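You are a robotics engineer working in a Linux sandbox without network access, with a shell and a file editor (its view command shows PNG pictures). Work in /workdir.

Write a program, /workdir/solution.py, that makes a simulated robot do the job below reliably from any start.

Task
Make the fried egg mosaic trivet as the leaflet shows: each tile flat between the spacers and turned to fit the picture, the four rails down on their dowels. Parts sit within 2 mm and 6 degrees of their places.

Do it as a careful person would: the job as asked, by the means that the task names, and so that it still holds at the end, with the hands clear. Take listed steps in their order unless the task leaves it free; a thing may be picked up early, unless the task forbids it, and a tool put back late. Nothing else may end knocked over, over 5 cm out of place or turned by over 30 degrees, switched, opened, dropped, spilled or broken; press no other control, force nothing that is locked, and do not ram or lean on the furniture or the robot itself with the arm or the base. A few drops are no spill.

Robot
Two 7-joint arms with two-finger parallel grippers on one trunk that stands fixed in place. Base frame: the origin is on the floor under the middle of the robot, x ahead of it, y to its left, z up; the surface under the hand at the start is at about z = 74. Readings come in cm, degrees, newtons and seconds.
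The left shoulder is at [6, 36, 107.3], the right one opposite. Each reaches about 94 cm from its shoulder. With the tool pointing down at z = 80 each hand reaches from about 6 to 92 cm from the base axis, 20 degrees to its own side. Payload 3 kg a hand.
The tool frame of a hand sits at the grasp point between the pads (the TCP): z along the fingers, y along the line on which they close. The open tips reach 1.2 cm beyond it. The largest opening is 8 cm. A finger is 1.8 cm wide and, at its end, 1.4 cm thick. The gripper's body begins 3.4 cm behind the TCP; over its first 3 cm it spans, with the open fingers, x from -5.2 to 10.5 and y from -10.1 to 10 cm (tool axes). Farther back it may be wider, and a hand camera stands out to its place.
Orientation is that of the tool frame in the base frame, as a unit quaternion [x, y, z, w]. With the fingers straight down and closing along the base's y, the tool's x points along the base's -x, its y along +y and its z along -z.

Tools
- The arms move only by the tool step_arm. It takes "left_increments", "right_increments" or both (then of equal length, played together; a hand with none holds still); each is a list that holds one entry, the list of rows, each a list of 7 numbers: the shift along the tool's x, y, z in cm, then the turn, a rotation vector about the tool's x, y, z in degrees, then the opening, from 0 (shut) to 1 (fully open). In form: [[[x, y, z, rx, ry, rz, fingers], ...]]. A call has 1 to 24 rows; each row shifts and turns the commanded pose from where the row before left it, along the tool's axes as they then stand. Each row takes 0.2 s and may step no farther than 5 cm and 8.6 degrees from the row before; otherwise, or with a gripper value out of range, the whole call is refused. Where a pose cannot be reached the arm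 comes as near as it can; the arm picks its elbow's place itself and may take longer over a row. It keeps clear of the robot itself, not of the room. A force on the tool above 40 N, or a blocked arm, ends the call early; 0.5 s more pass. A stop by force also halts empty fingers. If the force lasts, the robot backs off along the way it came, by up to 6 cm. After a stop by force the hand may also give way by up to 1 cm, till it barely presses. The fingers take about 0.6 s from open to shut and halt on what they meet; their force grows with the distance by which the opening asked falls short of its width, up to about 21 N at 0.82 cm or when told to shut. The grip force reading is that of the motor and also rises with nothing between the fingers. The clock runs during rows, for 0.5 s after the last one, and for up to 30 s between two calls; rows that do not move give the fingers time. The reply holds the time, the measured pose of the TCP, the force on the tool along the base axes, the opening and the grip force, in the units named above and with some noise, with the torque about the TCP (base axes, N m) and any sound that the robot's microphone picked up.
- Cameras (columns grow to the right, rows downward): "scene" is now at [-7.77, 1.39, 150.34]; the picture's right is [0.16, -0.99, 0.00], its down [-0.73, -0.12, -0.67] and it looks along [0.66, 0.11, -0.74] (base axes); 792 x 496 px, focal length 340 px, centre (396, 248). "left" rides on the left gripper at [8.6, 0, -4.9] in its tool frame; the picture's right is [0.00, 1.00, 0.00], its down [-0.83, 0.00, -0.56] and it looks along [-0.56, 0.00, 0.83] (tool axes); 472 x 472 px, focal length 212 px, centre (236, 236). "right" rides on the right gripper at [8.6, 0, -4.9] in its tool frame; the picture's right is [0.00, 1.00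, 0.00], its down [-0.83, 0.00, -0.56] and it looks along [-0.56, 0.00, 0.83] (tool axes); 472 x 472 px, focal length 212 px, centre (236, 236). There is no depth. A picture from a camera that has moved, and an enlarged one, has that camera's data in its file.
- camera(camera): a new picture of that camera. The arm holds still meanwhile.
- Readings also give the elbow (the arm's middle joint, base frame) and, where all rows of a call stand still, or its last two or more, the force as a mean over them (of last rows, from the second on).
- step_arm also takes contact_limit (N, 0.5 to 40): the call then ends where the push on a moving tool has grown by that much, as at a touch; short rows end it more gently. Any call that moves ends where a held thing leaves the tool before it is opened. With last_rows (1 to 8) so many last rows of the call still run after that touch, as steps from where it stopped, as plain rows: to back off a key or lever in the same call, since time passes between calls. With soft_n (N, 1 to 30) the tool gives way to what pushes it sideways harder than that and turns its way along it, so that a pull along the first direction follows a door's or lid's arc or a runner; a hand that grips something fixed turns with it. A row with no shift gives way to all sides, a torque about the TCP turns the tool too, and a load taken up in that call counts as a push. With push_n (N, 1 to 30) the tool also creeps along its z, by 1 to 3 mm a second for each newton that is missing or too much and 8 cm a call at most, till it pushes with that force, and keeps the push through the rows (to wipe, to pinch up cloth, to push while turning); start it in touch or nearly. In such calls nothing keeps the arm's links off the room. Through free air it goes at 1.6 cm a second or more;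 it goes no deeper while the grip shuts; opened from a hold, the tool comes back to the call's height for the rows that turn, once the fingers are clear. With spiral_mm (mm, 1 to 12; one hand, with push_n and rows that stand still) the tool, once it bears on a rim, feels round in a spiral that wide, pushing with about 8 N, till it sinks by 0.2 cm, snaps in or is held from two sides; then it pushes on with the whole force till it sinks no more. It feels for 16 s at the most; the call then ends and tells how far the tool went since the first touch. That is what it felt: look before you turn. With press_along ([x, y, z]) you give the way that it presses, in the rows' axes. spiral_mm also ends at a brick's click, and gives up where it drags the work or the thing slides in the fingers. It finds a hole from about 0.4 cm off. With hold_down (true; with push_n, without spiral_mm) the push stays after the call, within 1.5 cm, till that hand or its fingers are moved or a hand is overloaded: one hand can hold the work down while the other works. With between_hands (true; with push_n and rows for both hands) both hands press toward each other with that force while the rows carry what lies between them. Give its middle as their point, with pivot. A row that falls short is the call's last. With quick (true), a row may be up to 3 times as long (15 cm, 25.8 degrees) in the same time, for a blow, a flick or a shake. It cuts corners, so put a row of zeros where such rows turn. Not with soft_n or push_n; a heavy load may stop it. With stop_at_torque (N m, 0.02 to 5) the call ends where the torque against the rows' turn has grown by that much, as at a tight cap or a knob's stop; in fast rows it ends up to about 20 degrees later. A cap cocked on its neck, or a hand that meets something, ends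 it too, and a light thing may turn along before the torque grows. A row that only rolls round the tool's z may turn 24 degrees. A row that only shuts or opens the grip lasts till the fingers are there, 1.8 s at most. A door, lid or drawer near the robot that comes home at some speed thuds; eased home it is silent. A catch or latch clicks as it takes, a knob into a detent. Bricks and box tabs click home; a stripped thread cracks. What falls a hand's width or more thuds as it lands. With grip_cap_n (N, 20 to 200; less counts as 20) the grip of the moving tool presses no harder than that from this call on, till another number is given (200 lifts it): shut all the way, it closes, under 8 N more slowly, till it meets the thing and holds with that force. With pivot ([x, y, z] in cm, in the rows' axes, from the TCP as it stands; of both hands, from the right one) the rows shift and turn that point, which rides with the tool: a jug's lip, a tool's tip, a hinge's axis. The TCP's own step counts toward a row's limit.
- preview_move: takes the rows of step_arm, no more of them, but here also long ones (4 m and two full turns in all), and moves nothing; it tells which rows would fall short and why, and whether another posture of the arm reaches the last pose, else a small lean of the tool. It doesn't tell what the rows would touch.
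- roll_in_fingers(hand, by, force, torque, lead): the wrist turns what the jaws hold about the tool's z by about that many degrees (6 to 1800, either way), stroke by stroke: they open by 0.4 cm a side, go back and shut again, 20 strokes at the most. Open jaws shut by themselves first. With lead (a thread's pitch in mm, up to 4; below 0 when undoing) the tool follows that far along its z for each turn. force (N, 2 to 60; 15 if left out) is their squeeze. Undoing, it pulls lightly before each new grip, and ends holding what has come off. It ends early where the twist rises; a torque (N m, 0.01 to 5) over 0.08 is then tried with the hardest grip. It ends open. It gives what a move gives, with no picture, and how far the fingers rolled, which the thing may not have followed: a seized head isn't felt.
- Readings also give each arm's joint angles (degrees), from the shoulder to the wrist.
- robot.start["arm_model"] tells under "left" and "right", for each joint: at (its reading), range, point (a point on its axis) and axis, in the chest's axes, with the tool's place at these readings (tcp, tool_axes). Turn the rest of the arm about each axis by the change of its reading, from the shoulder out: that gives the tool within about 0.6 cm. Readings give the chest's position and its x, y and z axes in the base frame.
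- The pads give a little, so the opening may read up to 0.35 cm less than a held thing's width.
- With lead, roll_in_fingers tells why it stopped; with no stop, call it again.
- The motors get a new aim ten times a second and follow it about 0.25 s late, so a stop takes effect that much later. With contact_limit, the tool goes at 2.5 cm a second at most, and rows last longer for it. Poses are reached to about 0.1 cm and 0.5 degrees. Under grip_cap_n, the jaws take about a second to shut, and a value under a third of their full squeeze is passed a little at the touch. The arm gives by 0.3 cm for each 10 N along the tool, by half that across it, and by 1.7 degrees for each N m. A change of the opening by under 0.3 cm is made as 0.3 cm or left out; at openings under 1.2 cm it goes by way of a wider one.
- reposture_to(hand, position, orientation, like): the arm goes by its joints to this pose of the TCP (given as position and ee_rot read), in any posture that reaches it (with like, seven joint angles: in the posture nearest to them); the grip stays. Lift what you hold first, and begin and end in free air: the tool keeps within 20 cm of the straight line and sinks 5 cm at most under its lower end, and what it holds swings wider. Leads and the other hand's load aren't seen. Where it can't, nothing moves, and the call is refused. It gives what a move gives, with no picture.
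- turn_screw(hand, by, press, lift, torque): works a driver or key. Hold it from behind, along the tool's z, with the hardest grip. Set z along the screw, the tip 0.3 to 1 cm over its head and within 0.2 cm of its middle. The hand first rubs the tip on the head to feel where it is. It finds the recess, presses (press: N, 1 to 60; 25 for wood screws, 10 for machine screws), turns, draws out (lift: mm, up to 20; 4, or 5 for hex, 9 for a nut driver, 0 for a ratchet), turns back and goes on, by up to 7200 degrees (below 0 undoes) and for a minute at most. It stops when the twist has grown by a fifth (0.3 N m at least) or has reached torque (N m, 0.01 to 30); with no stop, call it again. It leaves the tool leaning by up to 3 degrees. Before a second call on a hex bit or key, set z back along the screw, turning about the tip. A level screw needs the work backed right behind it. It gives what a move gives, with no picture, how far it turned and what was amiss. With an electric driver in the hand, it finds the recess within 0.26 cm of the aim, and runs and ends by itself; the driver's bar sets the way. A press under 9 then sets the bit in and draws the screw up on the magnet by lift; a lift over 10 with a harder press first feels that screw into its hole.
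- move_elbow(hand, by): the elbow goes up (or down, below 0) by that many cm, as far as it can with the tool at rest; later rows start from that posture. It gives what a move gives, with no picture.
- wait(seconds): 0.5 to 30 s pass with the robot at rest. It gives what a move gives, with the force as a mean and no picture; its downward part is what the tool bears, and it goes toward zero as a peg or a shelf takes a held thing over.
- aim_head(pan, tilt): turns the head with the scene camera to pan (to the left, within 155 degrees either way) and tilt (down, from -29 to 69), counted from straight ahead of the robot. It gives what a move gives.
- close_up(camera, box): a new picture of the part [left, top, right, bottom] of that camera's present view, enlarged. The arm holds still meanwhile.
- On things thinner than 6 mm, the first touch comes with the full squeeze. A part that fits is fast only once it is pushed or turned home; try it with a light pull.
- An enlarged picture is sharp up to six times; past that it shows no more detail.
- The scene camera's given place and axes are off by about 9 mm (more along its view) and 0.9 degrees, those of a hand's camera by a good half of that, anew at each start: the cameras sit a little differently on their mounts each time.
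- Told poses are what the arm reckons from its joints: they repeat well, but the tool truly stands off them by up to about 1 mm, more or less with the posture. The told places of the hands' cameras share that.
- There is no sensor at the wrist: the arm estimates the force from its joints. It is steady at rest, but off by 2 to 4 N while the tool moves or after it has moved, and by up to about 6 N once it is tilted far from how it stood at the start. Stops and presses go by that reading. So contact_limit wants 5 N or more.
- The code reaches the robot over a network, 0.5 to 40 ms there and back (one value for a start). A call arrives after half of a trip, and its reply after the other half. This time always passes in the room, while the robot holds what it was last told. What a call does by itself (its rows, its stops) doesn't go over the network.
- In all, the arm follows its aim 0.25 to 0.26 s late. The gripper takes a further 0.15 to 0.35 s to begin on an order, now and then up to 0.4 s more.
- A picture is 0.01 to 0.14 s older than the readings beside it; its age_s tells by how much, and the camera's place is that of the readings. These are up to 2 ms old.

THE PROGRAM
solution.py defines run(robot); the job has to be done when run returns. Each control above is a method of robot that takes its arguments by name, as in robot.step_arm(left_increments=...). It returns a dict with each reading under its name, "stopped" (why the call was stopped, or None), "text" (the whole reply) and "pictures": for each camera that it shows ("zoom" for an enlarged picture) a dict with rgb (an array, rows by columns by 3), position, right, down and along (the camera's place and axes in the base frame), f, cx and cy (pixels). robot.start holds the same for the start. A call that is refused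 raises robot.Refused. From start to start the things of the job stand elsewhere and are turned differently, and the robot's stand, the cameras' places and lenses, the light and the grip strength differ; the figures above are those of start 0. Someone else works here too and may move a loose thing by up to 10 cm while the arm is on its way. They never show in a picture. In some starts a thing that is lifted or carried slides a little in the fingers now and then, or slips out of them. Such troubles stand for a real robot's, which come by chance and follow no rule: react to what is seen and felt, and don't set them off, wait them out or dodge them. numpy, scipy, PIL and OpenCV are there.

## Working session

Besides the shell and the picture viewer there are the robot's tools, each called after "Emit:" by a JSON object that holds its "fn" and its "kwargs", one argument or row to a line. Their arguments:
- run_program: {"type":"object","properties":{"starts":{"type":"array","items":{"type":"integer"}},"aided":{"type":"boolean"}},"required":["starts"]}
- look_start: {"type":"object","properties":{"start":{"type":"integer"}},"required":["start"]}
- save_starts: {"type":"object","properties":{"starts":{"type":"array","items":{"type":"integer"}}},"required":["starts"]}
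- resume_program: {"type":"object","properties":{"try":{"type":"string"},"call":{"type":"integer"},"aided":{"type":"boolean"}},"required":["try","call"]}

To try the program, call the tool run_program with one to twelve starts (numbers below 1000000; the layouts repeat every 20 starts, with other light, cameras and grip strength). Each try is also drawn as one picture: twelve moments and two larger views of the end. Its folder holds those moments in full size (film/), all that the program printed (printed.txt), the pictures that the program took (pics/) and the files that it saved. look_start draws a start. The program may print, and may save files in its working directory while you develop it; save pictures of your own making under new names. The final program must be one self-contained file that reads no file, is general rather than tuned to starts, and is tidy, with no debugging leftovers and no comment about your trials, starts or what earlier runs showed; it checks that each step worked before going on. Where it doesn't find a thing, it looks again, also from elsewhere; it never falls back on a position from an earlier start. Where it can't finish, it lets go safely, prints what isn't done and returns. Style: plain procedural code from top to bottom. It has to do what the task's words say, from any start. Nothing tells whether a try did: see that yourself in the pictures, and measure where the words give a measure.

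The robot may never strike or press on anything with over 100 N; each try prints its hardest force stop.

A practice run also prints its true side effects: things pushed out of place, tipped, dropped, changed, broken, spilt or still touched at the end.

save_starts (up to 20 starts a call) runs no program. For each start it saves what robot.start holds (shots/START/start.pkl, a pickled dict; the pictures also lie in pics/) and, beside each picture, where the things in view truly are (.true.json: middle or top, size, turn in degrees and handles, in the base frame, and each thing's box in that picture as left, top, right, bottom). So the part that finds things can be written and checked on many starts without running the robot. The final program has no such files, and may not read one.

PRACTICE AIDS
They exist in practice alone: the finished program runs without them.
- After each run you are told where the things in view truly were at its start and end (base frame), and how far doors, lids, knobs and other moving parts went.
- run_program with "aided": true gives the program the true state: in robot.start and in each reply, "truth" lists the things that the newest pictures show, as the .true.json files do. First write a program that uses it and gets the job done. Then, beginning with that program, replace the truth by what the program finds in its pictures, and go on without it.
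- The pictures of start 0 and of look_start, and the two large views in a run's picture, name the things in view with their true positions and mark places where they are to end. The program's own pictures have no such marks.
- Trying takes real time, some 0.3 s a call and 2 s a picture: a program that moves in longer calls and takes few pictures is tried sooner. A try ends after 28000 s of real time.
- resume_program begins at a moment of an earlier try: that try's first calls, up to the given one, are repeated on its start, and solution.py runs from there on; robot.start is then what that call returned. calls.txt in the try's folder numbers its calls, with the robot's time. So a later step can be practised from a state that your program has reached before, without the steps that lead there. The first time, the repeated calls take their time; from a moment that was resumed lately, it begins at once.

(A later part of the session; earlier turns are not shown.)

```bash
cd /workdir && sed -n 1,620p solution.py
```

```text
"""Build the fried egg mosaic trivet in the order of its leaflet.

Lengths are in cm, in the robot's axes, with heights counted from the top of the base's plate.
A pose is a 4 x 4 matrix. The frame of the base, of a tile and of a rail has its origin in the
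middle of the top face, with z up; a rail's x runs along it.
"""
from itertools import product

import cv2
import numpy as np
from scipy.ndimage import gaussian_filter1d, maximum_filter
from scipy.optimize import least_squares
from scipy.spatial.transform import Rotation

# The kit.
PLATE_HALF = 9.77
PLATE_THICK = 1.0
MAT_Z = -1.2
MAT_HALF = np.array([17.5, 36.5])
MAT_SHIFT = -2.5
TABLE_Z = -1.4
PITCH = 4.0
SPACER_PROFILE = np.array([[0.145, 0.0], [0.145, 0.18], [0.04, 0.35]])
RAIL_LINE = 9.0
RAIL_SHIFT = 0.8
DOWEL_APART = 12.0
DOWEL_RADIUS = 0.3
DOWEL_HEIGHT = 1.1
HOLE_RADIUS = 0.35
TILE = np.array([3.6, 3.6, 0.9])
RAIL = np.array([17.9, 1.5, 1.3])
SIZE = {"yolk": TILE, "edge": TILE, "corner": TILE, "rail": RAIL}
TILE_KINDS = ("yolk", "edge", "corner")
TILE_ROUNDING = (0.008, 0.045)
ARC_RADIUS = {"yolk": 3.2, "corner": 2.3}
STRIPE_FROM = 0.5
LEAFLET_LEAN = np.radians(30.0)
LEAFLET_HALF = 24.0

# The robot.
HANDS = ("left", "right")
SIDE = {"left": 1.0, "right": -1.0}
SHOULDER = np.array([6.0, 36.0, 107.3])
WRIST_REACH = 71.9
WRIST_BEHIND_TCP = 20.7
WRIST_BESIDE_TCP = 8.8
ROLL_MIDDLE = -45.0
ROLL_HALF_RANGE = 164.0
PARKED_AT = np.array([42.0, 40.0, 28.0])
PARKED_JOINTS = [0, -31, 0, 154, 0, 57, 0]
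TIP = 1.25
FINGER_HALF_WIDTH = 0.9
FINGER_THICK = 1.4
FULL_OPENING = 8.0
HAND_OUTLINE = ((-5.2, 4.0), (-3.2, 10.1), (3.2, 10.1), (10.5, 2.5))
HAND_HULL = np.array([(x, y, z) for z in (-3.4, -7.0) for x, half in HAND_OUTLINE for y in (-half, half)])

# The way of working.
PLATE_Z_GUESS = 76.0
GRIP_DEPTH = {"yolk": 0.48, "edge": 0.48, "corner": 0.48, "rail": 0.7}
FINGER_GAP = 0.5
LOOK_HEIGHT = 5.0
CARRY_Z = 1.8
TOUCH_N = 6.0
PRESS_N = (10.0, 25.0)
ROLL_WAY = (0.9, 2.8)
EASY_COST = 7.0
RELAY_COST = 3.0
PLAN_STEP = 0.2
SLIDES = list(product((0, 0.4, -0.4, 0.8, -0.8, 1.3, -1.3), (0, 0.25), (0, 6, -6)))

# Mixes of red, green and blue that fall across an edge, from the named colour outward.
FALLS = {
    "white": (0.35, 0.0, 0.65),
    "yellow": (0.4, 0.4, -0.8),
    "blue": (-0.7, 0.0, 0.7),
    "wood": (1.2, -1.2, 0.0),
    "spacer": (-0.7, 0.0, 0.7),
    "hole": (-0.6, -0.4, 0.0),
    "any": (0.0, 0.0, 0.0),
}


# ---------------------------------------------------------------- poses

def pose_at(x=0.0, y=0.0, z=0.0, yaw=0.0):
    """A level pose, turned by yaw degrees about the vertical."""
    c, s = np.cos(np.radians(yaw)), np.sin(np.radians(yaw))
    return np.array([[c, -s, 0, x], [s, c, 0, y], [0, 0, 1, z], [0, 0, 0, 1.0]])


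def pose_of(position, turn=(0.0, 0.0, 0.0)):
    """The pose with this position and this rotation vector (degrees)."""
    pose = np.eye(4)
    pose[:3, :3] = cv2.Rodrigues(np.radians(np.asarray(turn, float)))[0]
    pose[:3, 3] = position
    return pose


def six_of(pose):
    """Position and rotation vector (degrees) of a pose."""
    return np.r_[pose[:3, 3], Rotation.from_matrix(pose[:3, :3]).as_rotvec(degrees=True)]


def inverse(pose):
    result = np.eye(4)
    result[:3, :3] = pose[:3, :3].T
    result[:3, 3] = -pose[:3, :3].T @ pose[:3, 3]
    return result


def apply(pose, points):
    return np.asarray(points, float) @ pose[:3, :3].T + pose[:3, 3]


def yaw_of(pose):
    return np.degrees(np.arctan2(pose[1, 0], pose[0, 0]))


def tilt_of(pose):
    return np.degrees(np.arccos(np.clip(abs(pose[2, 2]), 0, 1)))


def levelled(pose, z):
    return pose_at(pose[0, 3], pose[1, 3], z, yaw_of(pose))


def raised(pose, by):
    return pose_at(z=by) @ pose


def apart(a, b):
    """Horizontal distance between two poses."""
    return float(np.hypot(*(a[:2, 3] - b[:2, 3])))


def wrap(angle, period=360.0):
    return (angle + period / 2) % period - period / 2


def grid_of(xs, ys, z=0.0):
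    x, y = np.meshgrid(xs, ys, indexing="ij")
    return np.stack([x, y, np.full(x.shape, float(z))], -1)


POINTING_DOWN = pose_of((0, 0, 0), (0, 180, 0))


# ---------------------------------------------------------------- the kit's model

def leaflet_steps():
    """The slots of each step of the leaflet; the robot faces the base's near side."""
    def slot(name, kind, x, y, yaw, quarter):
        local = pose_at(yaw=90 * quarter) @ pose_at(x, y, SIZE[kind][2], yaw)
        return {"name": name, "kind": kind, "local": local, "filled": False}

    sides = {"left": 0, "near": 1, "right": 2, "far": 3}
    corners = {"far left": 0, "near left": 1, "near right": 2, "far right": 3}
    inner, outer = PITCH / 2, 1.5 * PITCH

    def edges(*names):
        return [slot(f"{name} edge tile {n + 1}", "edge", x, outer, 0, sides[name])
                for name in names for n, x in enumerate((-inner, inner))]

    def rails(*names):
        return [slot(f"{name} rail", "rail", -RAIL_SHIFT, RAIL_LINE, 0, sides[name])
                for name in names]

    return [
        [slot(f"{name} yolk tile", "yolk", inner, inner, 0, k) for name, k in corners.items()],
        edges("far", "left"),
        edges("near", "right"),
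        [slot(f"{name} corner tile", "corner", outer, outer, 0, k) for name, k in corners.items()],
        rails("near", "right"),
        rails("far", "left"),
    ]


DOWELS = np.array([apply(pose_at(yaw=90 * k), (end * DOWEL_APART / 2 - RAIL_SHIFT, RAIL_LINE, 0))
                   for k in range(4) for end in (-1, 1)])


def paint_depth(kind, points):
    """How far points of a tile's face lie inside its coloured part (below 0: in the white)."""
    if kind == "edge":
        return points[..., 1] - STRIPE_FROM
    radius = np.hypot(points[..., 0] + TILE[0] / 2, points[..., 1] + TILE[1] / 2)
    return (ARC_RADIUS[kind] - radius) * (1 if kind == "yolk" else -1)


def paint_of(kind):
    return "yellow" if kind == "yolk" else "blue"


def edge_samples(points, outward, colours, weight=1.0):
    """Rows of: point, level direction across the edge, colour mix that falls that way, weight."""
    rows = np.empty((len(points), 10))
    rows[:, :3], rows[:, 3:6], rows[:, 9] = points, outward, weight
    rows[:, 6:9] = FALLS[colours] if isinstance(colours, str) else [FALLS[c] for c in colours]
    return rows


def moved_samples(pose, rows, weight=1.0):
    return np.c_[apply(pose, rows[:, :3]), rows[:, 3:6] @ pose[:3, :3].T, rows[:, 6:9],
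                 rows[:, 9] * weight]


def circle_samples(centre, radius, colour, angles, inward=False):
    across = np.c_[np.cos(angles), np.sin(angles), np.zeros(len(angles))]
    return edge_samples(np.asarray(centre) + radius * across, -across if inward else across, colour)


def tile_edges(kind):
    """The rim of a tile's face and the border of its paint."""
    half = TILE[0] / 2
    rim = grid_of([half - TILE_ROUNDING[0]], np.linspace(-1.6, 1.6, 17), -TILE_ROUNDING[1])[0]
    rows = []
    for k in range(4):
        turn = pose_at(yaw=90 * k)
        points = apply(turn, rim)
        points = points[np.abs(paint_depth(kind, points)) > 0.15]
        colours = np.where(paint_depth(kind, points) > 0, paint_of(kind), "white")
        rows.append(edge_samples(points, turn[:3, 0], colours))
    if kind == "edge":
        border = grid_of(np.linspace(-1.6, 1.6, 21), [STRIPE_FROM])[:, 0]
        rows.append(edge_samples(border, (0, -1, 0), "blue"))
    else:
        rows.append(circle_samples((-half, -half, 0), ARC_RADIUS[kind], paint_of(kind),
                                   np.linspace(0.1, np.pi / 2 - 0.1, 21), kind == "corner"))
    return np.vstack(rows)


def rail_edges(width, holes):
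    """The rim of a face of a rail and, if it has them, its two holes."""
    rows = []
    for end in (-1, 1):
        side = grid_of(np.linspace(-8.6, 8.6, 36), [end * width / 2])[:, 0]
        rows.append(edge_samples(side, (0, end, 0), "any", 0.6))
        tip = grid_of([end * RAIL[0] / 2], np.linspace(-1, 1, 8) * (width / 2 - 0.2))[0]
        rows.append(edge_samples(tip, (end, 0, 0), "any"))
        if holes:
            rows.append(circle_samples((end * DOWEL_APART / 2, 0, 0), HOLE_RADIUS, "hole",
                                       np.arange(24) * np.pi / 12))
    return np.vstack(rows)


PART_EDGES = {"rail": rail_edges(RAIL[1], True), "rail on its side": rail_edges(RAIL[2], False),
              **{kind: tile_edges(kind) for kind in TILE_KINDS}}


def lower_edges(kind, eye):
    """The lower edges of those sides of a tile that face the eye squarely."""
    half = TILE[0] / 2
    edge = grid_of([half - TILE_ROUNDING[0]], np.linspace(-1.6, 1.6, 17), TILE_ROUNDING[1] - TILE[2])[0]
    turns = [pose_at(yaw=90 * k) for k in range(4) if kind in TILE_KINDS]
    return np.vstack([np.zeros((0, 10))] + [edge_samples(apply(turn, edge), turn[:3, 0], "any")
                                            for turn in turns if eye @ turn[:3, 0] > 2 * half])


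def base_edges(eye, spacers):
    """The outline of the plate and, if asked for, of the spacers, as seen from this point."""
    rows = []
    cells = np.concatenate([(k - 1.5) * PITCH + np.linspace(-1.3, 1.3, 6) for k in range(4)])
    for k in range(4):
        turn = pose_at(yaw=90 * k)
        ahead, _, height = apply(inverse(turn), eye)
        faces_eye = ahead > PLATE_HALF
        outline = grid_of([PLATE_HALF], np.linspace(-9.5, 9.5, 48), -PLATE_THICK * faces_eye)[0]
        side = [edge_samples(outline, (1, 0, 0), "wood", 0.4 if faces_eye else 1.0)]
        for spacer in np.arange(-2, 3) * PITCH if spacers else ():
            slopes = (spacer + SPACER_PROFILE[:, 0] - ahead) / (height - SPACER_PROFILE[:, 1])
            out, z = SPACER_PROFILE[np.argmax(slopes)]
            side.append(edge_samples(grid_of([spacer + out], cells, z)[0], (1, 0, 0), "spacer"))
        rows.append(moved_samples(turn, np.vstack(side)))
    return np.vstack(rows)


def top_points(kind, pose):
    length, width = SIZE[kind][:2]
    return apply(pose, grid_of(np.linspace(-length / 2, length / 2, int(length / 0.5) + 2),
                               np.linspace(-width / 2, width / 2, int(width / 0.5) + 2)).reshape(-1, 3))


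def part_box(kind, pose, margin=0.0):
    """A box is its pose, its low corner and its high corner."""
    size = SIZE[kind]
    return pose, size * (-0.5, -0.5, -1) - margin, size * (0.5, 0.5, 0) + margin


DOWEL_BOXES = [(pose_at(*dowel), (DOWEL_RADIUS + 0.08) * np.array([-1, -1, 0]),
                np.array([DOWEL_RADIUS, DOWEL_RADIUS, DOWEL_HEIGHT]) + 0.08) for dowel in DOWELS]


def hand_boxes(tool, opening):
    """The gripper's body and the tip and shank of each finger."""
    boxes = [(tool, np.array([-5.2, -10.1, -12.0]), np.array([3.3, 10.1, -3.25]))]
    for side in (tool, tool @ pose_at(yaw=180)):
        pad = opening / 2
        boxes.append((side, np.array([-1.0, pad - 0.03, -0.9]), np.array([1.0, pad + 1.55, TIP + 0.05])))
        boxes.append((side, np.array([-1.2, pad + 0.3, -3.4]), np.array([1.2, pad + 2.9, -0.3])))
    return boxes


def hidden(eye, points, boxes):
    """Which points have one of the boxes between them and the eye."""
    result = np.zeros(points.shape[:-1], bool)
    for pose, low, high in boxes:
        back = inverse(pose)
        start = apply(back, eye)
        ray = apply(back, points) - start
        ray[np.abs(ray) < 1e-9] = 1e-9
        a, b = (low - start) / ray, (high - start) / ray
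        enter, leave = np.minimum(a, b).max(-1), np.maximum(a, b).min(-1)
        result |= (enter < leave) & (enter < 0.999) & (leave > 0)
    return result


# ---------------------------------------------------------------- pictures

def view_of(picture, plate_z, mount=np.eye(4), tint=(1.0, 1.0, 1.0), blockers=()):
    """A picture with its camera's corrected pose and with colours in which the mat is grey."""
    told = np.eye(4)
    axes = np.stack([picture["right"], picture["down"], picture["along"]], 1)
    told[:3, :3] = Rotation.from_matrix(axes).as_matrix()
    told[:3, 3] = np.asarray(picture["position"]) - (0, 0, plate_z)
    rgb = cv2.GaussianBlur(picture["rgb"].astype(np.float32), (0, 0), 0.6) / np.float32(tint)
    return {"rgb": rgb, "told": told, "camera": told @ mount, "f": picture["f"],
            "centre": np.array([picture["cx"], picture["cy"]]), "blockers": list(blockers)}


def project(view, points):
    """Pixels and depths of points."""
    local = apply(inverse(view["camera"]), points)
    depth = np.maximum(local[..., 2], 1e-3)
    return view["centre"] + view["f"] * local[..., :2] / depth[..., None], depth


def in_sight(view, points):
    pixels, depth = project(view, points)
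    size = np.array(view["rgb"].shape[1::-1])
    inside = (pixels > 3).all(-1) & (pixels < size - 3).all(-1) & (depth > 1)
    return inside & ~hidden(view["camera"][:3, 3], points, view["blockers"])


def colours_at(view, pixels):
    """The colours at a two-dimensional array of pixels."""
    where = np.clip(pixels - 0.5, -9, 9999).astype(np.float32)
    return cv2.remap(view["rgb"], where, None, cv2.INTER_CUBIC, borderMode=cv2.BORDER_REPLICATE)


def chroma(rgb):
    """Logarithms of red and of blue against green."""
    logs = np.log(np.maximum(rgb, 0) + 4)
    return logs[..., 0] - logs[..., 1], logs[..., 2] - logs[..., 1]


def mat_tint(picture):
    """The colour of the green mat in this camera, scaled to a green of 1; None if not in view."""
    view = view_of(picture, PLATE_Z_GUESS)
    points = grid_of(np.arange(30, 95, 0.7), np.arange(-45, 60, 0.7), MAT_Z)
    rgb = colours_at(view, project(view, points)[0])[in_sight(view, points)]
    red, blue = chroma(rgb)
    green = (red < -0.02) & (blue < -0.08) & (red + blue < -0.2) & (rgb[:, 1] > 40)
    if green.sum() < 300:
        return None
    green &= red < np.median(red[green]) + 0.05
    return np.median(rgb[green] / rgb[green][:, 1:2], 0)


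def ramp(value, none, full):
    return np.clip((value - none) / (full - none), 0, 1)


def colour_classes(rgb):
    """How much each colour looks like each material, from 0 to 1, whatever its brightness."""
    red, blue = chroma(rgb)
    lit = ramp(rgb.max(-1), 25, 45)
    bluish = ramp(blue - red, 0.22, 0.45)
    return {
        "mat": ramp(red, 0.11, 0.06) * ramp(blue, 0.15, 0.09),
        "white": ramp(red, -0.06, 0.02) * ramp(blue, -0.08, 0.04) * ramp(red + blue, 0.08, 0.18)
        * ramp(red, 0.4, 0.3) * (1 - bluish) * lit,
        "blue": bluish * ramp(blue, 0.25, 0.4) * lit,
        "yellow": ramp(blue, -0.3, -0.6) * ramp(red, -0.02, 0.06) * ramp(rgb[..., 1], 50, 80),
        "wood": ramp(red, 0.1, 0.2) * ramp(red - blue, 0.2, 0.35) * ramp(blue, -0.95, -0.7) * lit,
    }


def plan_view(view, centre, half, z, step):
    """The picture laid onto a level plane around centre, with a map for each material."""
    points = grid_of(centre[0] + np.arange(-half[0], half[0], step),
                     centre[1] + np.arange(-half[1], half[1], step), z)
    rgb = colours_at(view, project(view, points)[0])
    seen = in_sight(view, points)
    maps = {name: (value * seen).astype(np.float32) for name, value in colour_classes(rgb).items()}
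    light = np.maximum(rgb[..., 1], 1)
    mat_mean = (light * maps["mat"]).sum() / max(maps["mat"].sum(), 1) or 100.0
    mat_light = ((cv2.GaussianBlur(light * maps["mat"], (0, 0), 2.0 / step) + 0.02 * mat_mean)
                 / (cv2.GaussianBlur(maps["mat"], (0, 0), 2.0 / step) + 0.02))
    return {**maps, "points": points, "seen": seen, "light": light, "step": step,
            "over_mat": light / mat_light}


def stencil(step, reach, yaw):
    """A square of points around the origin, in the axes of a thing turned by yaw."""
    span = np.arange(-round(reach / step), round(reach / step) + 1) * step
    return apply(pose_at(yaw=-yaw), grid_of(span, span))


def outside_by(points, half):
    """How far points lie outside a rectangle with these half sides."""
    return (np.abs(points[..., :2]) - half).max(-1)


def correlate(image, weights):
    return cv2.filter2D(np.float32(image), -1, np.float32(weights), borderType=cv2.BORDER_CONSTANT)


def mean_under(image, mask):
    return correlate(image, mask / mask.sum())


def peaks(score, least, spacing):
    """Indices of the local maxima of a map that are at least spacing apart, the best first."""
    found = []
    tops = np.argwhere((score >= least) & (score == maximum_filter(score, 5)))
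    for top in sorted(map(tuple, tops), key=lambda index: -score[index]):
        if all(np.hypot(top[0] - i, top[1] - j) >= spacing for i, j in found):
            found.append(top)
    return found


# ---------------------------------------------------------------- fitting models to edges

def find_edges(view, rows, reach):
    """For each sample: the pixel of the strongest edge within reach, its normal, its contrast."""
    points, outward = rows[:, :3], rows[:, 3:6]
    pixels, depth = project(view, points)
    along = project(view, points + 0.01 * np.cross((0, 0, 1), outward))[0] - pixels
    along /= np.linalg.norm(along, axis=1, keepdims=True) + 1e-12
    normal = along[:, ::-1] * (1, -1)
    normal *= np.sign(((project(view, points + 0.01 * outward)[0] - pixels) * normal).sum(1))[:, None]
    step = np.maximum(reach * view["f"] / depth, 2.0) / 16
    scan = pixels[:, None] + (step[:, None] * np.arange(-22, 23))[..., None] * normal[:, None]
    profile = np.mean([colours_at(view, scan + k * along[:, None]) for k in (-1, 0, 1)], 0)
    slope = gaussian_filter1d(profile, 2.0, axis=1, order=1)[:, 6:-6]
    mix = rows[:, 6:9]
    fall = np.where(mix.any(1)[:, None], -np.einsum("nsc,nc->ns", slope, mix),
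                    np.linalg.norm(slope, axis=2) * 0.6)
    best = np.argmax(fall * (1 - 0.4 * np.linspace(-1, 1, 33) ** 2), 1)
    index = np.clip(best, 1, 31)
    before, top, after = (fall[np.arange(len(rows)), index + k] for k in (-1, 0, 1))
    fraction = np.clip(0.5 * (before - after) / np.minimum(before - 2 * top + after, -1e-6), -1, 1)
    contrast = top * np.hypot(5.0, 2.5 / step) * (best == index)
    return pixels + ((index - 16 + fraction) * step)[:, None] * normal, normal, contrast


def fit_model(views, guess, edges_for, spread, reaches):
    """The pose at which a model's edges lie on those of the pictures, and the share that does.

    edges_for(eye, reach) gives the model's samples. spread tells how far the guess may be off,
    in cm and degrees along the model's axes. The search narrows through the reaches.
    """
    def pose_with(change):
        return guess @ pose_of(change[:3], change[3:])

    def misses(change, matches):
        pose = pose_with(change)
        return np.concatenate([((project(view, apply(pose, points))[0] - pixels) * normals).sum(1) / noise
                               for view, points, pixels, normals, noise in matches])

    change, prior, share = np.zeros(6), np.diag(1 / np.square(spread)), 0.0
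    for reach in reaches:
        pose, matches, weights, expected = pose_with(change), [], [], 0.0
        for view in views:
            rows = edges_for(apply(inverse(pose), view["camera"][:3, 3]), reach)
            rows = rows[in_sight(view, apply(pose, rows[:, :3]))]
            if len(rows) < 8:
                continue
            pixels, normals, contrast = find_edges(view, moved_samples(pose, rows), reach)
            noise = 0.4 + 0.015 * view["f"] / project(view, apply(pose, rows[:, :3]))[1]
            matches.append((view, rows[:, :3], pixels, normals, noise))
            weights.append(rows[:, 9] * ramp(contrast, 6, 20))
            expected += rows[:, 9].sum()
        if not matches:
            return guess, 0.0
        weights = np.concatenate(weights)
        for scale in np.geomspace(max(1.0, 12 * reach), max(1.0, 3 * reach), 4):
            miss = misses(change, matches)
            slopes = np.stack([(misses(change + 1e-3 * axis, matches) - miss) / 1e-3
                               for axis in np.eye(6)], 1)
            weighted = slopes.T * weights / (1 + (miss / scale) ** 2) ** 2
            change -= np.linalg.solve(weighted @ slopes + prior, weighted @ miss + prior @ change)
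        share = (weights * (np.abs(misses(change, matches)) < 1.5)).sum() / expected
    return pose_with(change), share


def in_any_light(rows):
    """The samples without the demand that white be brighter than what lies beside it."""
    rows = rows.copy()
    rows[(rows[:, 6:9] == FALLS["white"]).all(1), 6:9] = FALLS["any"]
    return rows


def fit_part(views, kind, guess, spread, reaches):
    rows, plain = PART_EDGES[kind], in_any_light(PART_EDGES[kind])
    return fit_model(views, guess, lambda eye, reach: rows if reach > 0.25 else plain, spread, reaches)


def fit_held(view, kind, tool, grip):
    """Fit a part in the hand's shade; it may have slid or tipped between the pads."""
    along, across, _ = np.abs(apply(inverse(grip), PART_EDGES[kind][:, :3])).T
    rows = PART_EDGES[kind][(along > FINGER_HALF_WIDTH + 0.3) | (across < SIZE[kind][1] / 2 - 0.3)]
    eye = apply(grip @ inverse(tool), view["camera"][:3, 3])
    rows = np.vstack([in_any_light(rows), lower_edges(kind, eye)])
    see_through = (rows[:, 6:9] == FALLS["hole"]).all(1) & (rows[:, 3] * np.sign(eye[0]) > 0.6)
    best = (None, 0.0)
    for slide, sink, tip in SLIDES:
        guess = tool @ pose_of((slide, 0, sink), (0, tip * TILE[0] / SIZE[kind][0], 0)) @ inverse(grip)
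        pose, share = fit_model([view], guess, lambda eye, reach: rows[~see_through],
                                (0.2, 0.2, 0.15, 2, 2, 1), (0.25, 0.15, 0.1, 0.08))
        if best[0] is None or share > best[1] + 0.03:
            best = (pose, share)
        if share > 0.88:
            break
    return best


def fit_base(view, guess, filled, spread, reaches):
    """Fit the base, helped by the parts in its filled slots, which have some play."""
    boxes = {slot["name"]: part_box(slot["kind"], slot["local"], 0.12) for slot in filled}
    rails = [slot["name"] for slot in filled if slot["kind"] == "rail"]

    def visible(eye, rows, names):
        return rows[~hidden(eye, rows[:, :3], [boxes[name] for name in names] + DOWEL_BOXES)]

    def edges_for(eye, reach):
        rows = [visible(eye, base_edges(eye, reach < 0.6), boxes)]
        for slot in filled:
            own = moved_samples(slot["local"], PART_EDGES[slot["kind"]], 0.2)
            rows.append(visible(eye, own, [name for name in rails if name != slot["name"]]))
        return np.vstack(rows)

    return fit_model([view], guess, edges_for, spread, reaches)


def without(view, kind, pose):
    """The view with what this part covers left out."""
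    return {**view, "blockers": view["blockers"] + [part_box(kind, pose, 0.15)]}


def face_match(view, kind, pose):
    """How well the picture shows the colours of this part's top face, from 0 to 1."""
    if kind == "rail":
        points = grid_of(np.r_[-8:-6.9:0.5, -5:5.1:0.5, 7:8.1:0.5], (-0.4, 0, 0.4))
        regions = {"wood": np.ones(points.shape[:2], bool)}
    else:
        points = grid_of(*[np.linspace(-1.55, 1.55, 14)] * 2)
        depth = paint_depth(kind, points)
        regions = {paint_of(kind): depth > 0.12, "white": depth < -0.12}
    points = apply(pose, points)
    seen = in_sight(view, points)
    classes = colour_classes(colours_at(view, project(view, points)[0]))
    if any((region & seen).sum() < 0.3 * region.sum() for region in regions.values()):
        return 0.0
    return float(np.mean([classes[name][region & seen].mean() for name, region in regions.items()]))


def shows_holes(view, pose):
    """Whether a rail's top face is darker at the holes that are in sight than beside them."""
    points = apply(pose, [[(end * DOWEL_APART / 2 + beside, 0, 0) for beside in (0, -0.8, 0.8)]
                          for end in (-1, 1)])
    red = colours_at(view, project(view, points)[0])[in_sight(view, points).all(1), :, 0]
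    return len(red) > 0 and bool((red[:, 0] < 0.75 * red[:, 1:].mean(1)).all())


# ---------------------------------------------------------------- finding things

def spot_bases(view, centre, half):
    """Rough poses of wooden square rims with no mat inside them, the likeliest first."""
    plan = plan_view(view, centre, half, 0.0, 0.3)
    scores = []
    for yaw in range(-45, 45, 3):
        out = outside_by(stencil(0.3, 17, yaw), PLATE_HALF)
        rim, ring = (out < 0) & (out > -1.5), (out > 0.3) & (out < 2.2)
        rim_seen, ring_seen = (np.maximum(mean_under(plan["seen"], m), 0.6) for m in (rim, ring))
        scores.append(mean_under(plan["wood"], rim) / rim_seen
                      * mean_under(plan["seen"] - plan["wood"], ring) / ring_seen
                      * ramp(mean_under(plan["mat"], out < 0), 0.4, 0.0))
    turn = np.argmax(scores, 0) * 3 - 45
    return [pose_at(*plan["points"][top], turn[top]) for top in peaks(np.max(scores, 0), 0.3, 5)[:3]]


def part_template(kind, yaw):
    """Weights for the maps of a plan view that score a part of this kind and turn."""
    points = stencil(PLAN_STEP, SIZE[kind][0] / 2 + 1.5, yaw)
    out = outside_by(points, SIZE[kind][:2] / 2)
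    if kind == "rail":
        ring = (out > 0.2) & (out < 1.4)
        return {"bar": (out < 0) / (out < 0).sum() - 0.7 * ring / ring.sum()}
    ring, painted = (out > 0.1) & (out < 0.45), paint_depth(kind, points) > 0
    regions = {"glaze": (out < 0) & ~painted, paint_of(kind): (out < 0) & painted}
    return {name: 0.5 * area / area.sum() - 0.3 * ring / ring.sum() for name, area in regions.items()}


TEMPLATES = {"rail": {yaw: part_template("rail", yaw) for yaw in range(0, 180, 4)},
             **{kind: {yaw: part_template(kind, yaw) for yaw in range(0, 360, 8)} for kind in TILE_KINDS}}


def spot_parts(plan, kind, least):
    """Rough poses of parts of this kind whose top faces lie in the plane of the plan view."""
    maps = {**plan, "glaze": plan["white"] * ramp(plan["over_mat"], 1.2, 1.55),
            "bar": plan["wood"] * (0.6 + 0.4 * ramp(plan["over_mat"], 0.6, 1.0))}
    scores = [sum(correlate(maps[name], weights) for name, weights in template.items())
              for template in TEMPLATES[kind].values()]
    turn = np.array(list(TEMPLATES[kind]))[np.argmax(scores, 0)]
    tops = peaks(np.max(scores, 0), least, 0.9 / PLAN_STEP)
    return [pose_at(*plan["points"][top], turn[top]) for top in tops]
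```

```bash
cd /workdir && sed -n 621,1240p solution.py
```

```text
def spot_leaflet(views, base):
    """The pose of the leaflet's foot, with x toward its back, or None."""
    rises = []
    for view in views:
        plan = plan_view(view, base[:2, 3] + (23, 0), (13, 36), TABLE_Z, 0.25)
        usable = plan["seen"] & (cv2.GaussianBlur(plan["white"], (0, 0), 1) > 0.4)
        light = np.log(plan["light"])
        rise = np.zeros(light.shape)
        rise[2:-2] = (light[4:] - light[:-4]) * (usable[4:] & usable[:-4])
        rises.append(rise.clip(-0.4, 0.4))
    rise, points = np.max(rises, 0), plan["points"]
    best = (0.0, None)
    for yaw in np.arange(-20, 20.1, 1.0):
        local = stencil(0.25, 21, yaw)
        score = mean_under(rise, outside_by(local, (0.25, 20)) < 0)
        top = np.unravel_index(np.argmax(score), score.shape)
        if score[top] > best[0]:
            best = (score[top], pose_at(*points[top], yaw))
    return best[1] if best[0] > 0.1 else None


def solve_mount(sightings, base):
    """The camera's offset from its told pose, and the base's pose, that fit all sightings.

    A sighting is the told pose of the camera and the base's pose in the true camera's axes.
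    """
    def unpack(values):
        return pose_of(values[:3], values[3:6]), base @ pose_at(*values[6:8], yaw=values[8])

    def misses(values):
        offset, pose = unpack(values)
        errors = [six_of(inverse(pose) @ told @ offset @ seen)
                  / (0.06, 0.06, 0.003 * told[2, 3], 0.2, 0.2, 0.2) for told, seen in sightings]
        return np.concatenate(errors + [values[:6] / 2.0])

    solution = least_squares(misses, np.zeros(9), loss="soft_l1", f_scale=2.0)
    return *unpack(solution.x), float(np.sqrt(np.mean(solution.fun[:-6] ** 2)))


# ---------------------------------------------------------------- what the arms can do

def shoulder_of(hand):
    return SHOULDER * (1, SIDE[hand], 1) - (0, 0, PLATE_Z_GUESS)


def azimuth(hand, point):
    ahead, aside = point[:2] - shoulder_of(hand)[:2]
    return np.degrees(np.arctan2(aside, ahead))


def middle_yaw(hand, point):
    """The tool's yaw at this point when the wrist is in the middle of its range."""
    return azimuth(hand, point) + SIDE[hand] * ROLL_MIDDLE


def stance_of(hand, tool):
    """A tool pose as x, y, z, lean about x and y, and the yaw within the wrist's range."""
    lean = np.cross(tool[:3, 2], (0, 0, 1))
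    lean *= tilt_of(tool) / (np.linalg.norm(lean) + 1e-12)
    yaw = yaw_of(pose_of((0, 0, 0), -lean) @ tool @ POINTING_DOWN)
    middle = middle_yaw(hand, tool[:3, 3])
    return np.r_[tool[:3, 3], lean[:2], middle + wrap(yaw - middle)]


def tool_of(stance):
    return pose_of(stance[:3], (*stance[3:5], 0)) @ pose_at(yaw=stance[5]) @ POINTING_DOWN


def upright(point, yaw):
    return pose_at(*point, yaw) @ POINTING_DOWN


def spare_reach(hand, tool):
    wrist = tool[:3, 3] - WRIST_BEHIND_TCP * tool[:3, 2] - shoulder_of(hand)
    along = wrist @ tool[:3, 2]
    return WRIST_REACH - np.hypot(along, np.linalg.norm(wrist - along * tool[:3, 2]) - WRIST_BESIDE_TCP)


def spare_roll(hand, tool):
    return ROLL_HALF_RANGE - abs(stance_of(hand, tool)[5] - middle_yaw(hand, tool[:3, 3]))


def leaflet_room(job, points):
    """The least distance of these points from the leaflet."""
    ahead, aside, height = apply(inverse(job["leaflet"]), points).T
    in_front = height * np.sin(LEAFLET_LEAN) - ahead * np.cos(LEAFLET_LEAN)
    return np.maximum(in_front, np.abs(aside) - LEAFLET_HALF).min()


def setbacks_at(job, hand, pose):
    """A cost for each time that something has gone wrong for this hand at this pose."""
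    return 4 * sum(np.abs(pose - other).max() < 0.3 for other in job[hand]["setbacks"])


def strain(job, hand, tool):
    """How near this pose is to the arm's limits and to the things around; infinite beyond them."""
    reach = spare_reach(hand, tool)
    if reach < 1.0:
        return np.inf
    roll = spare_roll(hand, tool) - tilt_of(tool)
    hull = apply(tool, HAND_HULL)
    room = leaflet_room(job, hull)
    if roll < 8 or room < 0.3 or hull[:, 2].min() < RAIL[2] + 0.2:
        return np.inf
    nearness = 3 * ramp(reach, 6, 1) + 3 * ramp(roll, 35, 8) + 6 * ramp(room, 2.0, 0.3)
    return nearness + setbacks_at(job, hand, tool)


def tip_height(tool, opening):
    """The height of the lowest corner of the fingertips."""
    half = opening / 2 + FINGER_THICK
    return apply(tool, grid_of((-FINGER_HALF_WIDTH, FINGER_HALF_WIDTH), (-half, half), TIP))[..., 2].min()


# ---------------------------------------------------------------- moving

def tool_pose(job, hand):
    pose = np.eye(4)
    pose[:3, :3] = Rotation.from_quat(job["now"][f"{hand}_ee_rot"]).as_matrix()
    pose[:3, 3] = job["now"][f"{hand}_position"]
    return raised(pose, -job[hand]["plate_z"])


def rows_through(job, hand, poses):
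    poses = [tool_pose(job, hand), *poses]
    return [[*map(float, six_of(inverse(a) @ b)), job[hand]["opening"] / FULL_OPENING]
            for a, b in zip(poses, poses[1:])]


def steer(job, hand, poses, **options):
    """Go through the poses, one a row, and tell whether nothing stopped the hand."""
    rows = rows_through(job, hand, poses)
    for first in range(0, len(rows), 24):
        job["now"] = job["robot"].step_arm(**{f"{hand}_increments": [rows[first:first + 24]]}, **options)
        if job["now"]["stopped"]:
            return False
    return True


def line(hand, start, goal, pace=4.0, turn_pace=8.0):
    """Poses from start to goal, at most pace apart, that keep the wrist within its range."""
    a, b = stance_of(hand, start), stance_of(hand, goal)
    turn = np.linalg.norm((b - a)[3:5]) + abs(b[5] - a[5])
    count = int(max(1, np.ceil(np.linalg.norm((b - a)[:3]) / pace), np.ceil(turn / turn_pace)))
    return [tool_of(a + (b - a) * (n + 1) / count) for n in range(count)]


def shift(job, hand, goal, pace=4.0, **options):
    return steer(job, hand, line(hand, tool_pose(job, hand), goal, pace), **options)


def travel(job, hand, goal, load=np.zeros((0, 3)), pace=4.0):
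    """Go to the goal, drawing back from the leaflet to turn; load holds points of a held part."""
    def room(tool):
        return leaflet_room(job, apply(tool, np.vstack([HAND_HULL, load])))

    start = tool_pose(job, hand)
    least = min(room(start), room(goal), 1.5) - 0.1
    for back in range(0, 22, 3):
        corners = [start, pose_at(-back) @ start, pose_at(-back) @ goal, goal] if back else [start, goal]
        poses = [pose for a, b in zip(corners, corners[1:]) for pose in line(hand, a, b, pace)]
        if min(map(room, poses)) > least:
            break
    if not steer(job, hand, poses + [goal]):
        return False
    miss = six_of(inverse(goal) @ tool_pose(job, hand))
    return np.linalg.norm(miss[:3]) < 1.0 and np.linalg.norm(miss[3:]) < 4.0


def rise_to(job, hand, z):
    """Lift the TCP straight up to at least this height."""
    tool = tool_pose(job, hand)
    return tool[2, 3] > z - 0.3 or shift(job, hand, raised(tool, z - tool[2, 3]), 1.5)


def set_fingers(job, hand, opening):
    job[hand]["opening"] = float(np.clip(opening, 0, FULL_OPENING))
    steer(job, hand, [tool_pose(job, hand)])


def is_reachable(job, hand, poses):
    """Ask the robot whether the hand can go through these poses."""
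    poses = [tool_pose(job, hand), *poses]
    way = [pose for a, b in zip(poses, poses[1:]) for pose in line(hand, a, b, 40.0, 80.0)]
    reply = job["robot"].preview_move(**{f"{hand}_increments": [rows_through(job, hand, way)[:24]]})
    return "short" not in reply["text"]


def park(job, hand):
    """Take the hand high up and out to its own side, with the elbow straight up."""
    rise_to(job, hand, LOOK_HEIGHT)
    tool = tool_pose(job, hand)
    goal = upright(PARKED_AT * (1, SIDE[hand], 1), 0)
    if apart(tool, goal) < 2 and tool[2, 3] > goal[2, 3] - 2:
        return
    travel(job, hand, raised(pose_at(*(goal - tool)[:2, 3] * 0.2) @ tool, max(0, 20 - tool[2, 3])))
    try:
        job["now"] = job["robot"].reposture_to(
            hand=hand, position=raised(goal, job[hand]["plate_z"])[:3, 3].tolist(),
            orientation=Rotation.from_matrix(goal[:3, :3]).as_quat().tolist(), like=PARKED_JOINTS)
    except job["robot"].Refused:
        travel(job, hand, goal)


def make_way_for(job, hand):
    """Park the other arm, and this one too if its elbow has wandered far to the side."""
    for arm in HANDS:
        if arm != hand or abs(job["now"][f"{arm}_joint angles"][2]) > 65:
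            park(job, arm)
    rise_to(job, hand, LOOK_HEIGHT)

# ---------------------------------------------------------------- looking

def hand_view(job, hand, picture):
    arm = job[hand]
    blockers = hand_boxes(tool_pose(job, hand), job["now"][f"{hand}_width"])
    return view_of(picture, arm["plate_z"], arm["mount"], arm["tint"], blockers)


def look(job, hand):
    return hand_view(job, hand, job["robot"].camera(camera=hand)["pictures"][hand])


def look_closely(job, hand, view, points):
    """An enlarged picture of the part of the view that shows these points."""
    size = min(view["rgb"].shape[:2])
    pixels = project(view, points)[0].clip(0, size)
    low, high = pixels.min(0), pixels.max(0)
    half = np.clip((high - low).max() / 2 + 10, size / 12, size / 2)
    centre = np.clip((low + high) / 2, half, size - half)
    box = [float(value) for value in (*(centre - half), *(centre + half))]
    return hand_view(job, hand, job["robot"].close_up(camera=hand, box=box)["pictures"]["zoom"])


def filled_slots(job):
    return [slot for step in job["steps"] for slot in step if slot["filled"]]


def empty_slots(job):
    return [slot for step in job["steps"] for slot in step if not slot["filled"]]


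def best_base_fit(job, view, fits):
    """The pose of the best fit, or None if it is poor.

    The grid repeats, so a fit may be whole cells off; the cells beside it are tried as well.
    """
    pose, share = max(fits, key=lambda fit: fit[1])
    while share > 0.55:
        guesses = [pose @ pose_at(*step) for step in ((PITCH, 0), (-PITCH, 0), (0, PITCH), (0, -PITCH))]
        beside = [fit_base(view, guess, filled_slots(job), (0.2, 0.2, 0.1, 0.3, 0.3, 0.5), (0.2, 0.1))
                  for guess in guesses]
        other = max(beside, key=lambda fit: fit[1])
        if other[1] < share + 0.03:
            break
        pose, share = other
    return pose if share > 0.68 else None


def search_base(job, view):
    """The base's pose in a picture, wherever it stands now, or None."""
    def fit(guess):
        return fit_base(view, guess, filled_slots(job), (2, 2, 2, 2, 2, 4),
                        (1.4, 1.0, 0.7, 0.4, 0.25, 0.15, 0.1))

    fits = [fit(job["base"])]
    if fits[0][1] < 0.8:
        fits += [fit(guess) for guess in spot_bases(view, job["base"][:2, 3], (28, 28))]
    return best_base_fit(job, view, fits)


def track_base(job, view):
    """The base's exact pose in a picture if it is still about where it was, else None."""
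    fits = [fit_base(view, job["base"], filled_slots(job), (0.3, 0.3, 0.1, 0.3, 0.3, 1.0), reaches)
            for reaches in ((0.7, 0.4, 0.25, 0.15, 0.1), (0.25, 0.15, 0.1, 0.1))]
    pose = best_base_fit(job, view, fits)
    if pose is not None:
        job["base"] = levelled(pose, 0.0)
    return pose


def locate_base(job, view):
    """The base's exact pose in a picture, even if it has been moved, or None."""
    pose = track_base(job, view)
    if pose is None:
        pose = search_base(job, view)
    if pose is not None:
        job["base"] = levelled(pose, 0.0)
    return pose


def same_pose(kind, a, b, distance, angle):
    period = 180 if kind == "rail" else 360
    return (np.linalg.norm((a - b)[:3, 3]) < distance
            and abs(wrap(yaw_of(a) - yaw_of(b), period)) < angle)


def overlap(a, b, share):
    """Whether the middle of one part lies within this share of the other's size from its middle."""
    def covers(one, other):
        middle = apply(inverse(one["pose"]), other["pose"][:3, 3])
        return outside_by(middle, SIZE[one["kind"]][:2] * share) < 0

    return covers(a, b) or covers(b, a)


def lies_on_mat(part):
    """Whether a part lies flat on the mat with its face up; any other loose part is a stray."""
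    heights = top_points(part["kind"], part["pose"])[:, 2] - SIZE[part["kind"]][2]
    return np.abs(heights - MAT_Z).max() < 0.35 and not part.get("on_side")


def laid_flat(kind, pose):
    return levelled(pose, MAT_Z + SIZE[kind][2])


def share_in_sight(view, kind, pose):
    return in_sight(view, apply(pose, PART_EDGES[kind][:, :3])).mean()


def confirm_part(view, kind, guess, known):
    """A part on the mat as fitted to the picture, or None if the picture does not show it there."""
    pose, share = fit_part([view], kind, laid_flat(kind, guess), (0.5, 0.5, 0.03, 0.1, 0.1, 6),
                           (0.6, 0.35, 0.2, 0.12))
    face = face_match(view, kind, pose)
    stayed = known and same_pose(kind, pose, guess, 0.5, 5)
    if share < (0.72 if kind == "rail" else 0.5) or face < (0.45 if stayed else 0.75):
        return None
    return {"kind": kind, "pose": pose, "score": share + face}


def update_loose_parts(job, view, centre, half):
    """Bring the list of the parts on the mat up to date within a square of a picture."""
    def judged(kind, pose, least):
        inside = outside_by(pose[:2, 3] - centre, half) < 0
        clear = not any(overlap({"kind": kind, "pose": pose}, stray, 1.3) for stray in strays)
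        return inside and clear and share_in_sight(view, kind, pose) > least

    strays = [part for part in job["loose"] if not lies_on_mat(part)]
    seen = [confirm_part(view, part["kind"], part["pose"], True) for part in job["loose"]
            if judged(part["kind"], part["pose"], 0.5)]
    for kind in SIZE:
        length, _, height = SIZE[kind]
        plan = plan_view(view, centre, [half + length / 2 + 1.5] * 2, MAT_Z + height, PLAN_STEP)
        plan["wood"] *= outside_by(apply(inverse(job["base"]), plan["points"]), PLATE_HALF) > 0.2
        for pose in spot_parts(plan, kind, 0.55):
            beside_base = outside_by(apply(inverse(job["base"]), pose[:3, 3]), PLATE_HALF) > 0.5
            if beside_base and leaflet_room(job, [pose[:3, 3]]) > 0 and judged(kind, pose, 0.7):
                seen.append(confirm_part(view, kind, pose, False))
    unseen = [part for part in job["loose"] if not judged(part["kind"], part["pose"], 0.9)]
    job["loose"] = []
    for part in sorted(filter(None, seen), key=lambda part: -part["score"]) + unseen:
        listed = any(lies_on_mat(other) and overlap(other, part, 0.7) for other in job["loose"])
        if not (listed and lies_on_mat(part)):
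            job["loose"].append(part)


def fit_freely(views, kind, guess, passes=2, on_side=False):
    """A part that may lie at any height and slant, with a score for how well the pictures show it."""
    pose, share = guess, 0.0
    model, roll = ("rail on its side", 3) if on_side else (kind, 15)
    for _ in range(passes):
        if share < 0.85:
            pose, share = fit_part(views, model, pose, (1, 1, 1, roll, 15, 10),
                                   (0.7, 0.5, 0.35, 0.25, 0.15, 0.1))
    face = max(face_match(view, kind, pose) for view in views)
    if kind == "rail":
        holes = any(shows_holes(view, pose) for view in views)
        face *= not holes if on_side else holes or share > 0.75
    return {"kind": kind, "pose": pose, "score": share * face, "views": views, "on_side": on_side}


def is_new_and_possible(job, kind, pose):
    """Whether such a part is on no list yet, and neither floats nor is sunk into what lies under it."""
    if any(np.linalg.norm((pose - other["pose"])[:3, 3]) < 0.7 for other in job["loose"]):
        return False
    points = top_points(kind, inverse(job["base"]) @ pose @ pose_at(z=-SIZE[kind][2] / 2))
    floor = np.where(outside_by(points, PLATE_HALF - 0.2) < 0, 0.0, MAT_Z)
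    for slot in filled_slots(job):
        size = SIZE[slot["kind"]]
        floor[outside_by(apply(inverse(slot["local"]), points), size[:2] / 2 - 0.2) < 0] = size[2]
    return 0.05 < (points[:, 2] - floor).min() < 2.0 and leaflet_room(job, [pose[:3, 3]]) > 0


def spot_stray(job, views, kind, centre):
    """The part of this kind near centre that two pictures agree on, whatever it lies on, or None."""
    def likeliest(parts, count):
        best = []
        for part in sorted(parts, key=lambda part: -part["score"]):
            repeated = any(same_pose(kind, part["pose"], other["pose"], 0.3, 4) for other in best)
            if not repeated and is_new_and_possible(job, kind, part["pose"]):
                best.append(part)
        return best[:count]

    guesses = []
    for view, under in product(views, (MAT_Z, -0.3, 0.5, 1.0)):
        plan = plan_view(view, centre, [8 + SIZE[kind][0] / 2] * 2, under + SIZE[kind][2], PLAN_STEP)
        poses = [pose for pose in spot_parts(plan, kind, 0.45) if is_new_and_possible(job, kind, pose)]
        guesses += [(view, pose) for pose in poses[:10]]
    for on_side in (False, True) if kind == "rail" else (False,):
        rough = likeliest([fit_freely([view], kind, pose, 2, on_side) for view, pose in guesses], 8)
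        best = likeliest([fit_freely(views, kind, part["pose"], 4, on_side) for part in rough], 1)
        if best and best[0]["score"] > (0.8 if on_side else 0.6 if kind == "rail" else 0.45):
            return best[0]
    return None


def within_reach(hand, point, reach=72.0):
    """The point, drawn toward the shoulder if it is farther from it than reach."""
    away = np.r_[point[:2] - shoulder_of(hand)[:2], 0]
    return point - away * max(0.0, 1 - reach / np.linalg.norm(away))


def look_down_on(job, hand, centre, height, turn=0.0):
    """Take the empty hand over a point for a picture, and follow the base in it."""
    make_way_for(job, hand)
    job[hand]["opening"] = FULL_OPENING
    spot = within_reach(hand, np.r_[centre, height], 75.0)
    tool = upright(spot, azimuth(hand, spot) + turn * SIDE[hand])
    too_near = max(0.0, 2.0 - leaflet_room(job, apply(tool, HAND_HULL)))
    rise_to(job, hand, min(height, 12.0))
    travel(job, hand, pose_at(-1.2 * too_near) @ tool)
    view = look(job, hand)
    near_base = np.hypot(*(centre - job["base"][:2, 3])) < 16
    return view, locate_base(job, view) if near_base else None


def find_stray(job, hand, kind, centre, turns=(0, -60, 50, -130)):
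    """Look from several sides for a part that may lie anyhow near centre, and put it on the list."""
    views, found = [], []
    for turn in turns:
        view, _ = look_down_on(job, hand, centre, 16.0 if kind == "rail" else 11.0, turn)
        found += filter(None, [spot_stray(job, [earlier, view], kind, centre) for earlier in views])
        views.append(view)
        if any(part["score"] > 0.8 for part in found):
            break
    if not found:
        update_loose_parts(job, views[0], centre, 16)
        return None
    part = max(found, key=lambda part: part["score"])
    if lies_on_mat(part):
        part["pose"] = laid_flat(kind, part["pose"])
    job["loose"].append(part)
    return part


def missing_parts(job, kind):
    wanted = sum(slot["kind"] == kind for slot in empty_slots(job))
    return wanted - sum(part["kind"] == kind for part in job["loose"])


def search_mat(job, kind, turn):
    """Look all over the mat and the base, from a new side, until all parts of this kind are found."""
    job["loose"] = [part for part in job["loose"] if part["kind"] != kind]
    for (x, y), hand in product(((-3, 20), (-10, 2), (0, 34), (8, 4)), HANDS):
        if missing_parts(job, kind) > 0:
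            centre = job["base"][:2, 3] + (x, y * SIDE[hand])
            update_loose_parts(job, look_down_on(job, hand, centre, 22.0, turn)[0], centre, 20)
    for hand, (x, y) in product(HANDS, ((-7, 7), (7, 7), (0, 20))):
        if missing_parts(job, kind) > 0:
            find_stray(job, hand, kind, job["base"][:2, 3] + (x, y * SIDE[hand]), (turn, turn + 55))


# ---------------------------------------------------------------- getting ready

def find_base(job):
    """Find the base roughly with the head's camera, looking around if need be."""
    robot, picture = job["robot"], job["now"]["pictures"]["scene"]
    for pan in (None, 0, 25, -25):
        if pan is not None:
            for hand in HANDS:
                park(job, hand)
            robot.aim_head(pan=pan, tilt=48)
            picture = robot.camera(camera="scene")["pictures"]["scene"]
        tint = mat_tint(picture)
        if tint is None:
            continue
        guesses = spot_bases(view_of(picture, PLATE_Z_GUESS, tint=tint), (62, 0), (38, 50))
        if guesses:
            job["base"] = guesses[0]
            job["leaflet"] = pose_at(PLATE_HALF + 7, 0, TABLE_Z) @ levelled(guesses[0], 0.0)
            return True
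    return False


def survey_poses(job, hand):
    """Poses that show the hand's side of the mat, its middle, and the base from several sides."""
    centre, side = job["base"][:3, 3], SIDE[hand]
    facing = azimuth(hand, centre)
    stands = [(-4, 18, 24, 0), (-7, 2, 24, 0), (0, 0, 16, facing + 45 * side),
              (0, 0, 15, facing - 50 * side), (-2, 0, 18, facing), (0, 0, 20, facing + 20 * side),
              (0, 0, 20, facing - 30 * side)]
    return [upright(within_reach(hand, centre + (x, y * side, z)), yaw) for x, y, z, yaw in stands]


def feel_plate(job, hand):
    """Touch the floor of a cell with shut fingers; its height by this arm, or None."""
    cell = apply(job["base"], (-PITCH / 2, SIDE[hand] * PITCH / 2, 0))
    above = upright(cell + (0, 0, TIP + 2.0), yaw_of(job["base"]))
    job[hand]["opening"] = 0.0
    if not (travel(job, hand, raised(above, 3))
            and shift(job, hand, raised(above, -1.2), 0.3, contact_limit=TOUCH_N)):
        rise_to(job, hand, tool_pose(job, hand)[2, 3] + 0.7)
    touched = not shift(job, hand, raised(tool_pose(job, hand), -3.0), 0.07, contact_limit=TOUCH_N)
    height = tool_pose(job, hand)[2, 3] - TIP
    rise_to(job, hand, height + LOOK_HEIGHT)
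    return height if touched else None


def survey(job, hand):
    """Calibrate the hand's camera and height on the base; the pictures taken, or None."""
    arm, views, sightings = job[hand], [], []
    make_way_for(job, hand)
    for pose in survey_poses(job, hand):
        travel(job, hand, pose)
        picture = job["robot"].camera(camera=hand)["pictures"][hand]
        if not views and mat_tint(picture) is not None:
            arm["tint"] = mat_tint(picture)
        views.append(hand_view(job, hand, picture))
        base = search_base(job, views[-1])
        if base is None:
            continue
        sighting = (views[-1]["told"], inverse(views[-1]["camera"]) @ base)
        mount, base, error = solve_mount(sightings + [sighting], levelled(base, 0.0))
        if error > 2.5:
            sightings = []
            continue
        sightings.append(sighting)
        arm["mount"], job["base"] = mount, base
        job.setdefault("mat", base @ pose_at(MAT_SHIFT))
        if len(sightings) >= 4:
            break
    height = feel_plate(job, hand) if len(sightings) >= 3 else None
    if height is None:
        return None
    near, touched = look(job, hand), job["base"]
    base = track_base(job, near)
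    if base is None or apart(base, touched) > 0.6:
        return None
    sightings += [(near["told"], inverse(near["camera"]) @ base)] * 2
    arm["plate_z"] += height
    sightings = [(raised(told, -height), seen) for told, seen in sightings]
    arm["mount"], job["base"], _ = solve_mount(sightings, job["base"])
    for view in views:
        view["camera"] = raised(view["told"], -height) @ arm["mount"]
    return views


def find_leaflet(job, views):
    """Find the leaflet, which the hands must keep clear of, looking again from above if need be."""
    leaflet = spot_leaflet(views, job["base"])
    for turn, hand in product((0, 30), HANDS):
        if leaflet is None:
            view, _ = look_down_on(job, hand, job["base"][:2, 3], 24.0, turn)
            leaflet = spot_leaflet([view], job["base"])
    if leaflet is not None:
        job["leaflet"] = leaflet


def get_ready(job):
    """Find the base, the leaflet and the loose parts, and calibrate both hands."""
    if not find_base(job):
        return False
    views = []
    for hand in reversed(HANDS):
        taken = survey(job, hand) or survey(job, hand) or survey(job, hand)
        if not taken:
            return False
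        views += taken[:2]
    find_leaflet(job, views)
    for view in views:
        update_loose_parts(job, view, np.array([job["base"][0, 3], view["camera"][1, 3]]), 22)
    return True

# ---------------------------------------------------------------- planning

def opening_for(kind):
    return SIZE[kind][1] + 2 * FINGER_GAP


def grip_turns(kind):
    return (0, 180) if kind == "rail" else (0, 90, 180, 270)


def grips_for(kind, for_slot):
    """Poses of the tool in a part's frame, with their costs.

    A grip for a slot is shallow, since the fingers are too thick to go between two tiles.
    """
    rail = kind == "rail"
    offsets = np.arange(-7.5, 7.6, 1.5) if rail else (0.0, -0.7, 0.7)
    pitches = (0, -10, 10, -20, 20) if not for_slot else (0, -10, 10) if rail else (0,)
    rolls = (0, -6, 6, -10, 10, -13, 13) if rail and not for_slot else (0,)
    grips, half_span = [], opening_for(kind) / 2 + FINGER_THICK
    for turn, offset, pitch, roll in product(grip_turns(kind), offsets, pitches, rolls):
        dip = np.radians(FINGER_HALF_WIDTH * abs(pitch) + half_span * abs(roll))
        cost = abs(offset) * (0.5 if rail else 1.5) + 0.3 * abs(pitch) + 0.3 * abs(roll)
        cost += 1.5 * max(0.0, abs(offset) - 3) * for_slot
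        depths = {GRIP_DEPTH[kind]: 0} if for_slot else {SIZE[kind][2] - 0.2 - dip: 0}
        if not for_slot and not pitch and not roll:
            depths.update({GRIP_DEPTH[kind]: 1, 0.25: 6})
        for (depth, weakness), aside in product(depths.items(), (0,) if for_slot or roll else (0, -0.3, 0.3)):
            tip = pose_at(yaw=turn) @ pose_of((offset, aside, -depth), (roll, pitch, 0))
            grips.append((tip @ pose_at(z=TIP) @ POINTING_DOWN, cost + weakness + 10 * abs(aside)))
    return grips


def dowel_points(base):
    ring = circle_samples((0, 0, DOWEL_HEIGHT), DOWEL_RADIUS, "any", np.arange(8) * np.pi / 4)[:, :3]
    return apply(base, (DOWELS[:, None] + ring).reshape(-1, 3))


def obstacles(job, but=None):
    """Points on the tops of everything on the mat except one part."""
    span = np.linspace(-PLATE_HALF, PLATE_HALF, 36)
    spacers = grid_of(np.arange(-2, 3) * PITCH, np.linspace(-2, 2, 33) * PITCH, SPACER_PROFILE[-1, 1])
    base = [grid.reshape(-1, 3) for grid in (grid_of(span, span), spacers, spacers[..., [1, 0, 2]])]
    points = [apply(job["base"], np.vstack(base)), dowel_points(job["base"])]
    points += [top_points(slot["kind"], job["base"] @ slot["local"]) for slot in filled_slots(job)]
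    points += [top_points(part["kind"], part["pose"]) for part in job["loose"] if part is not but]
```

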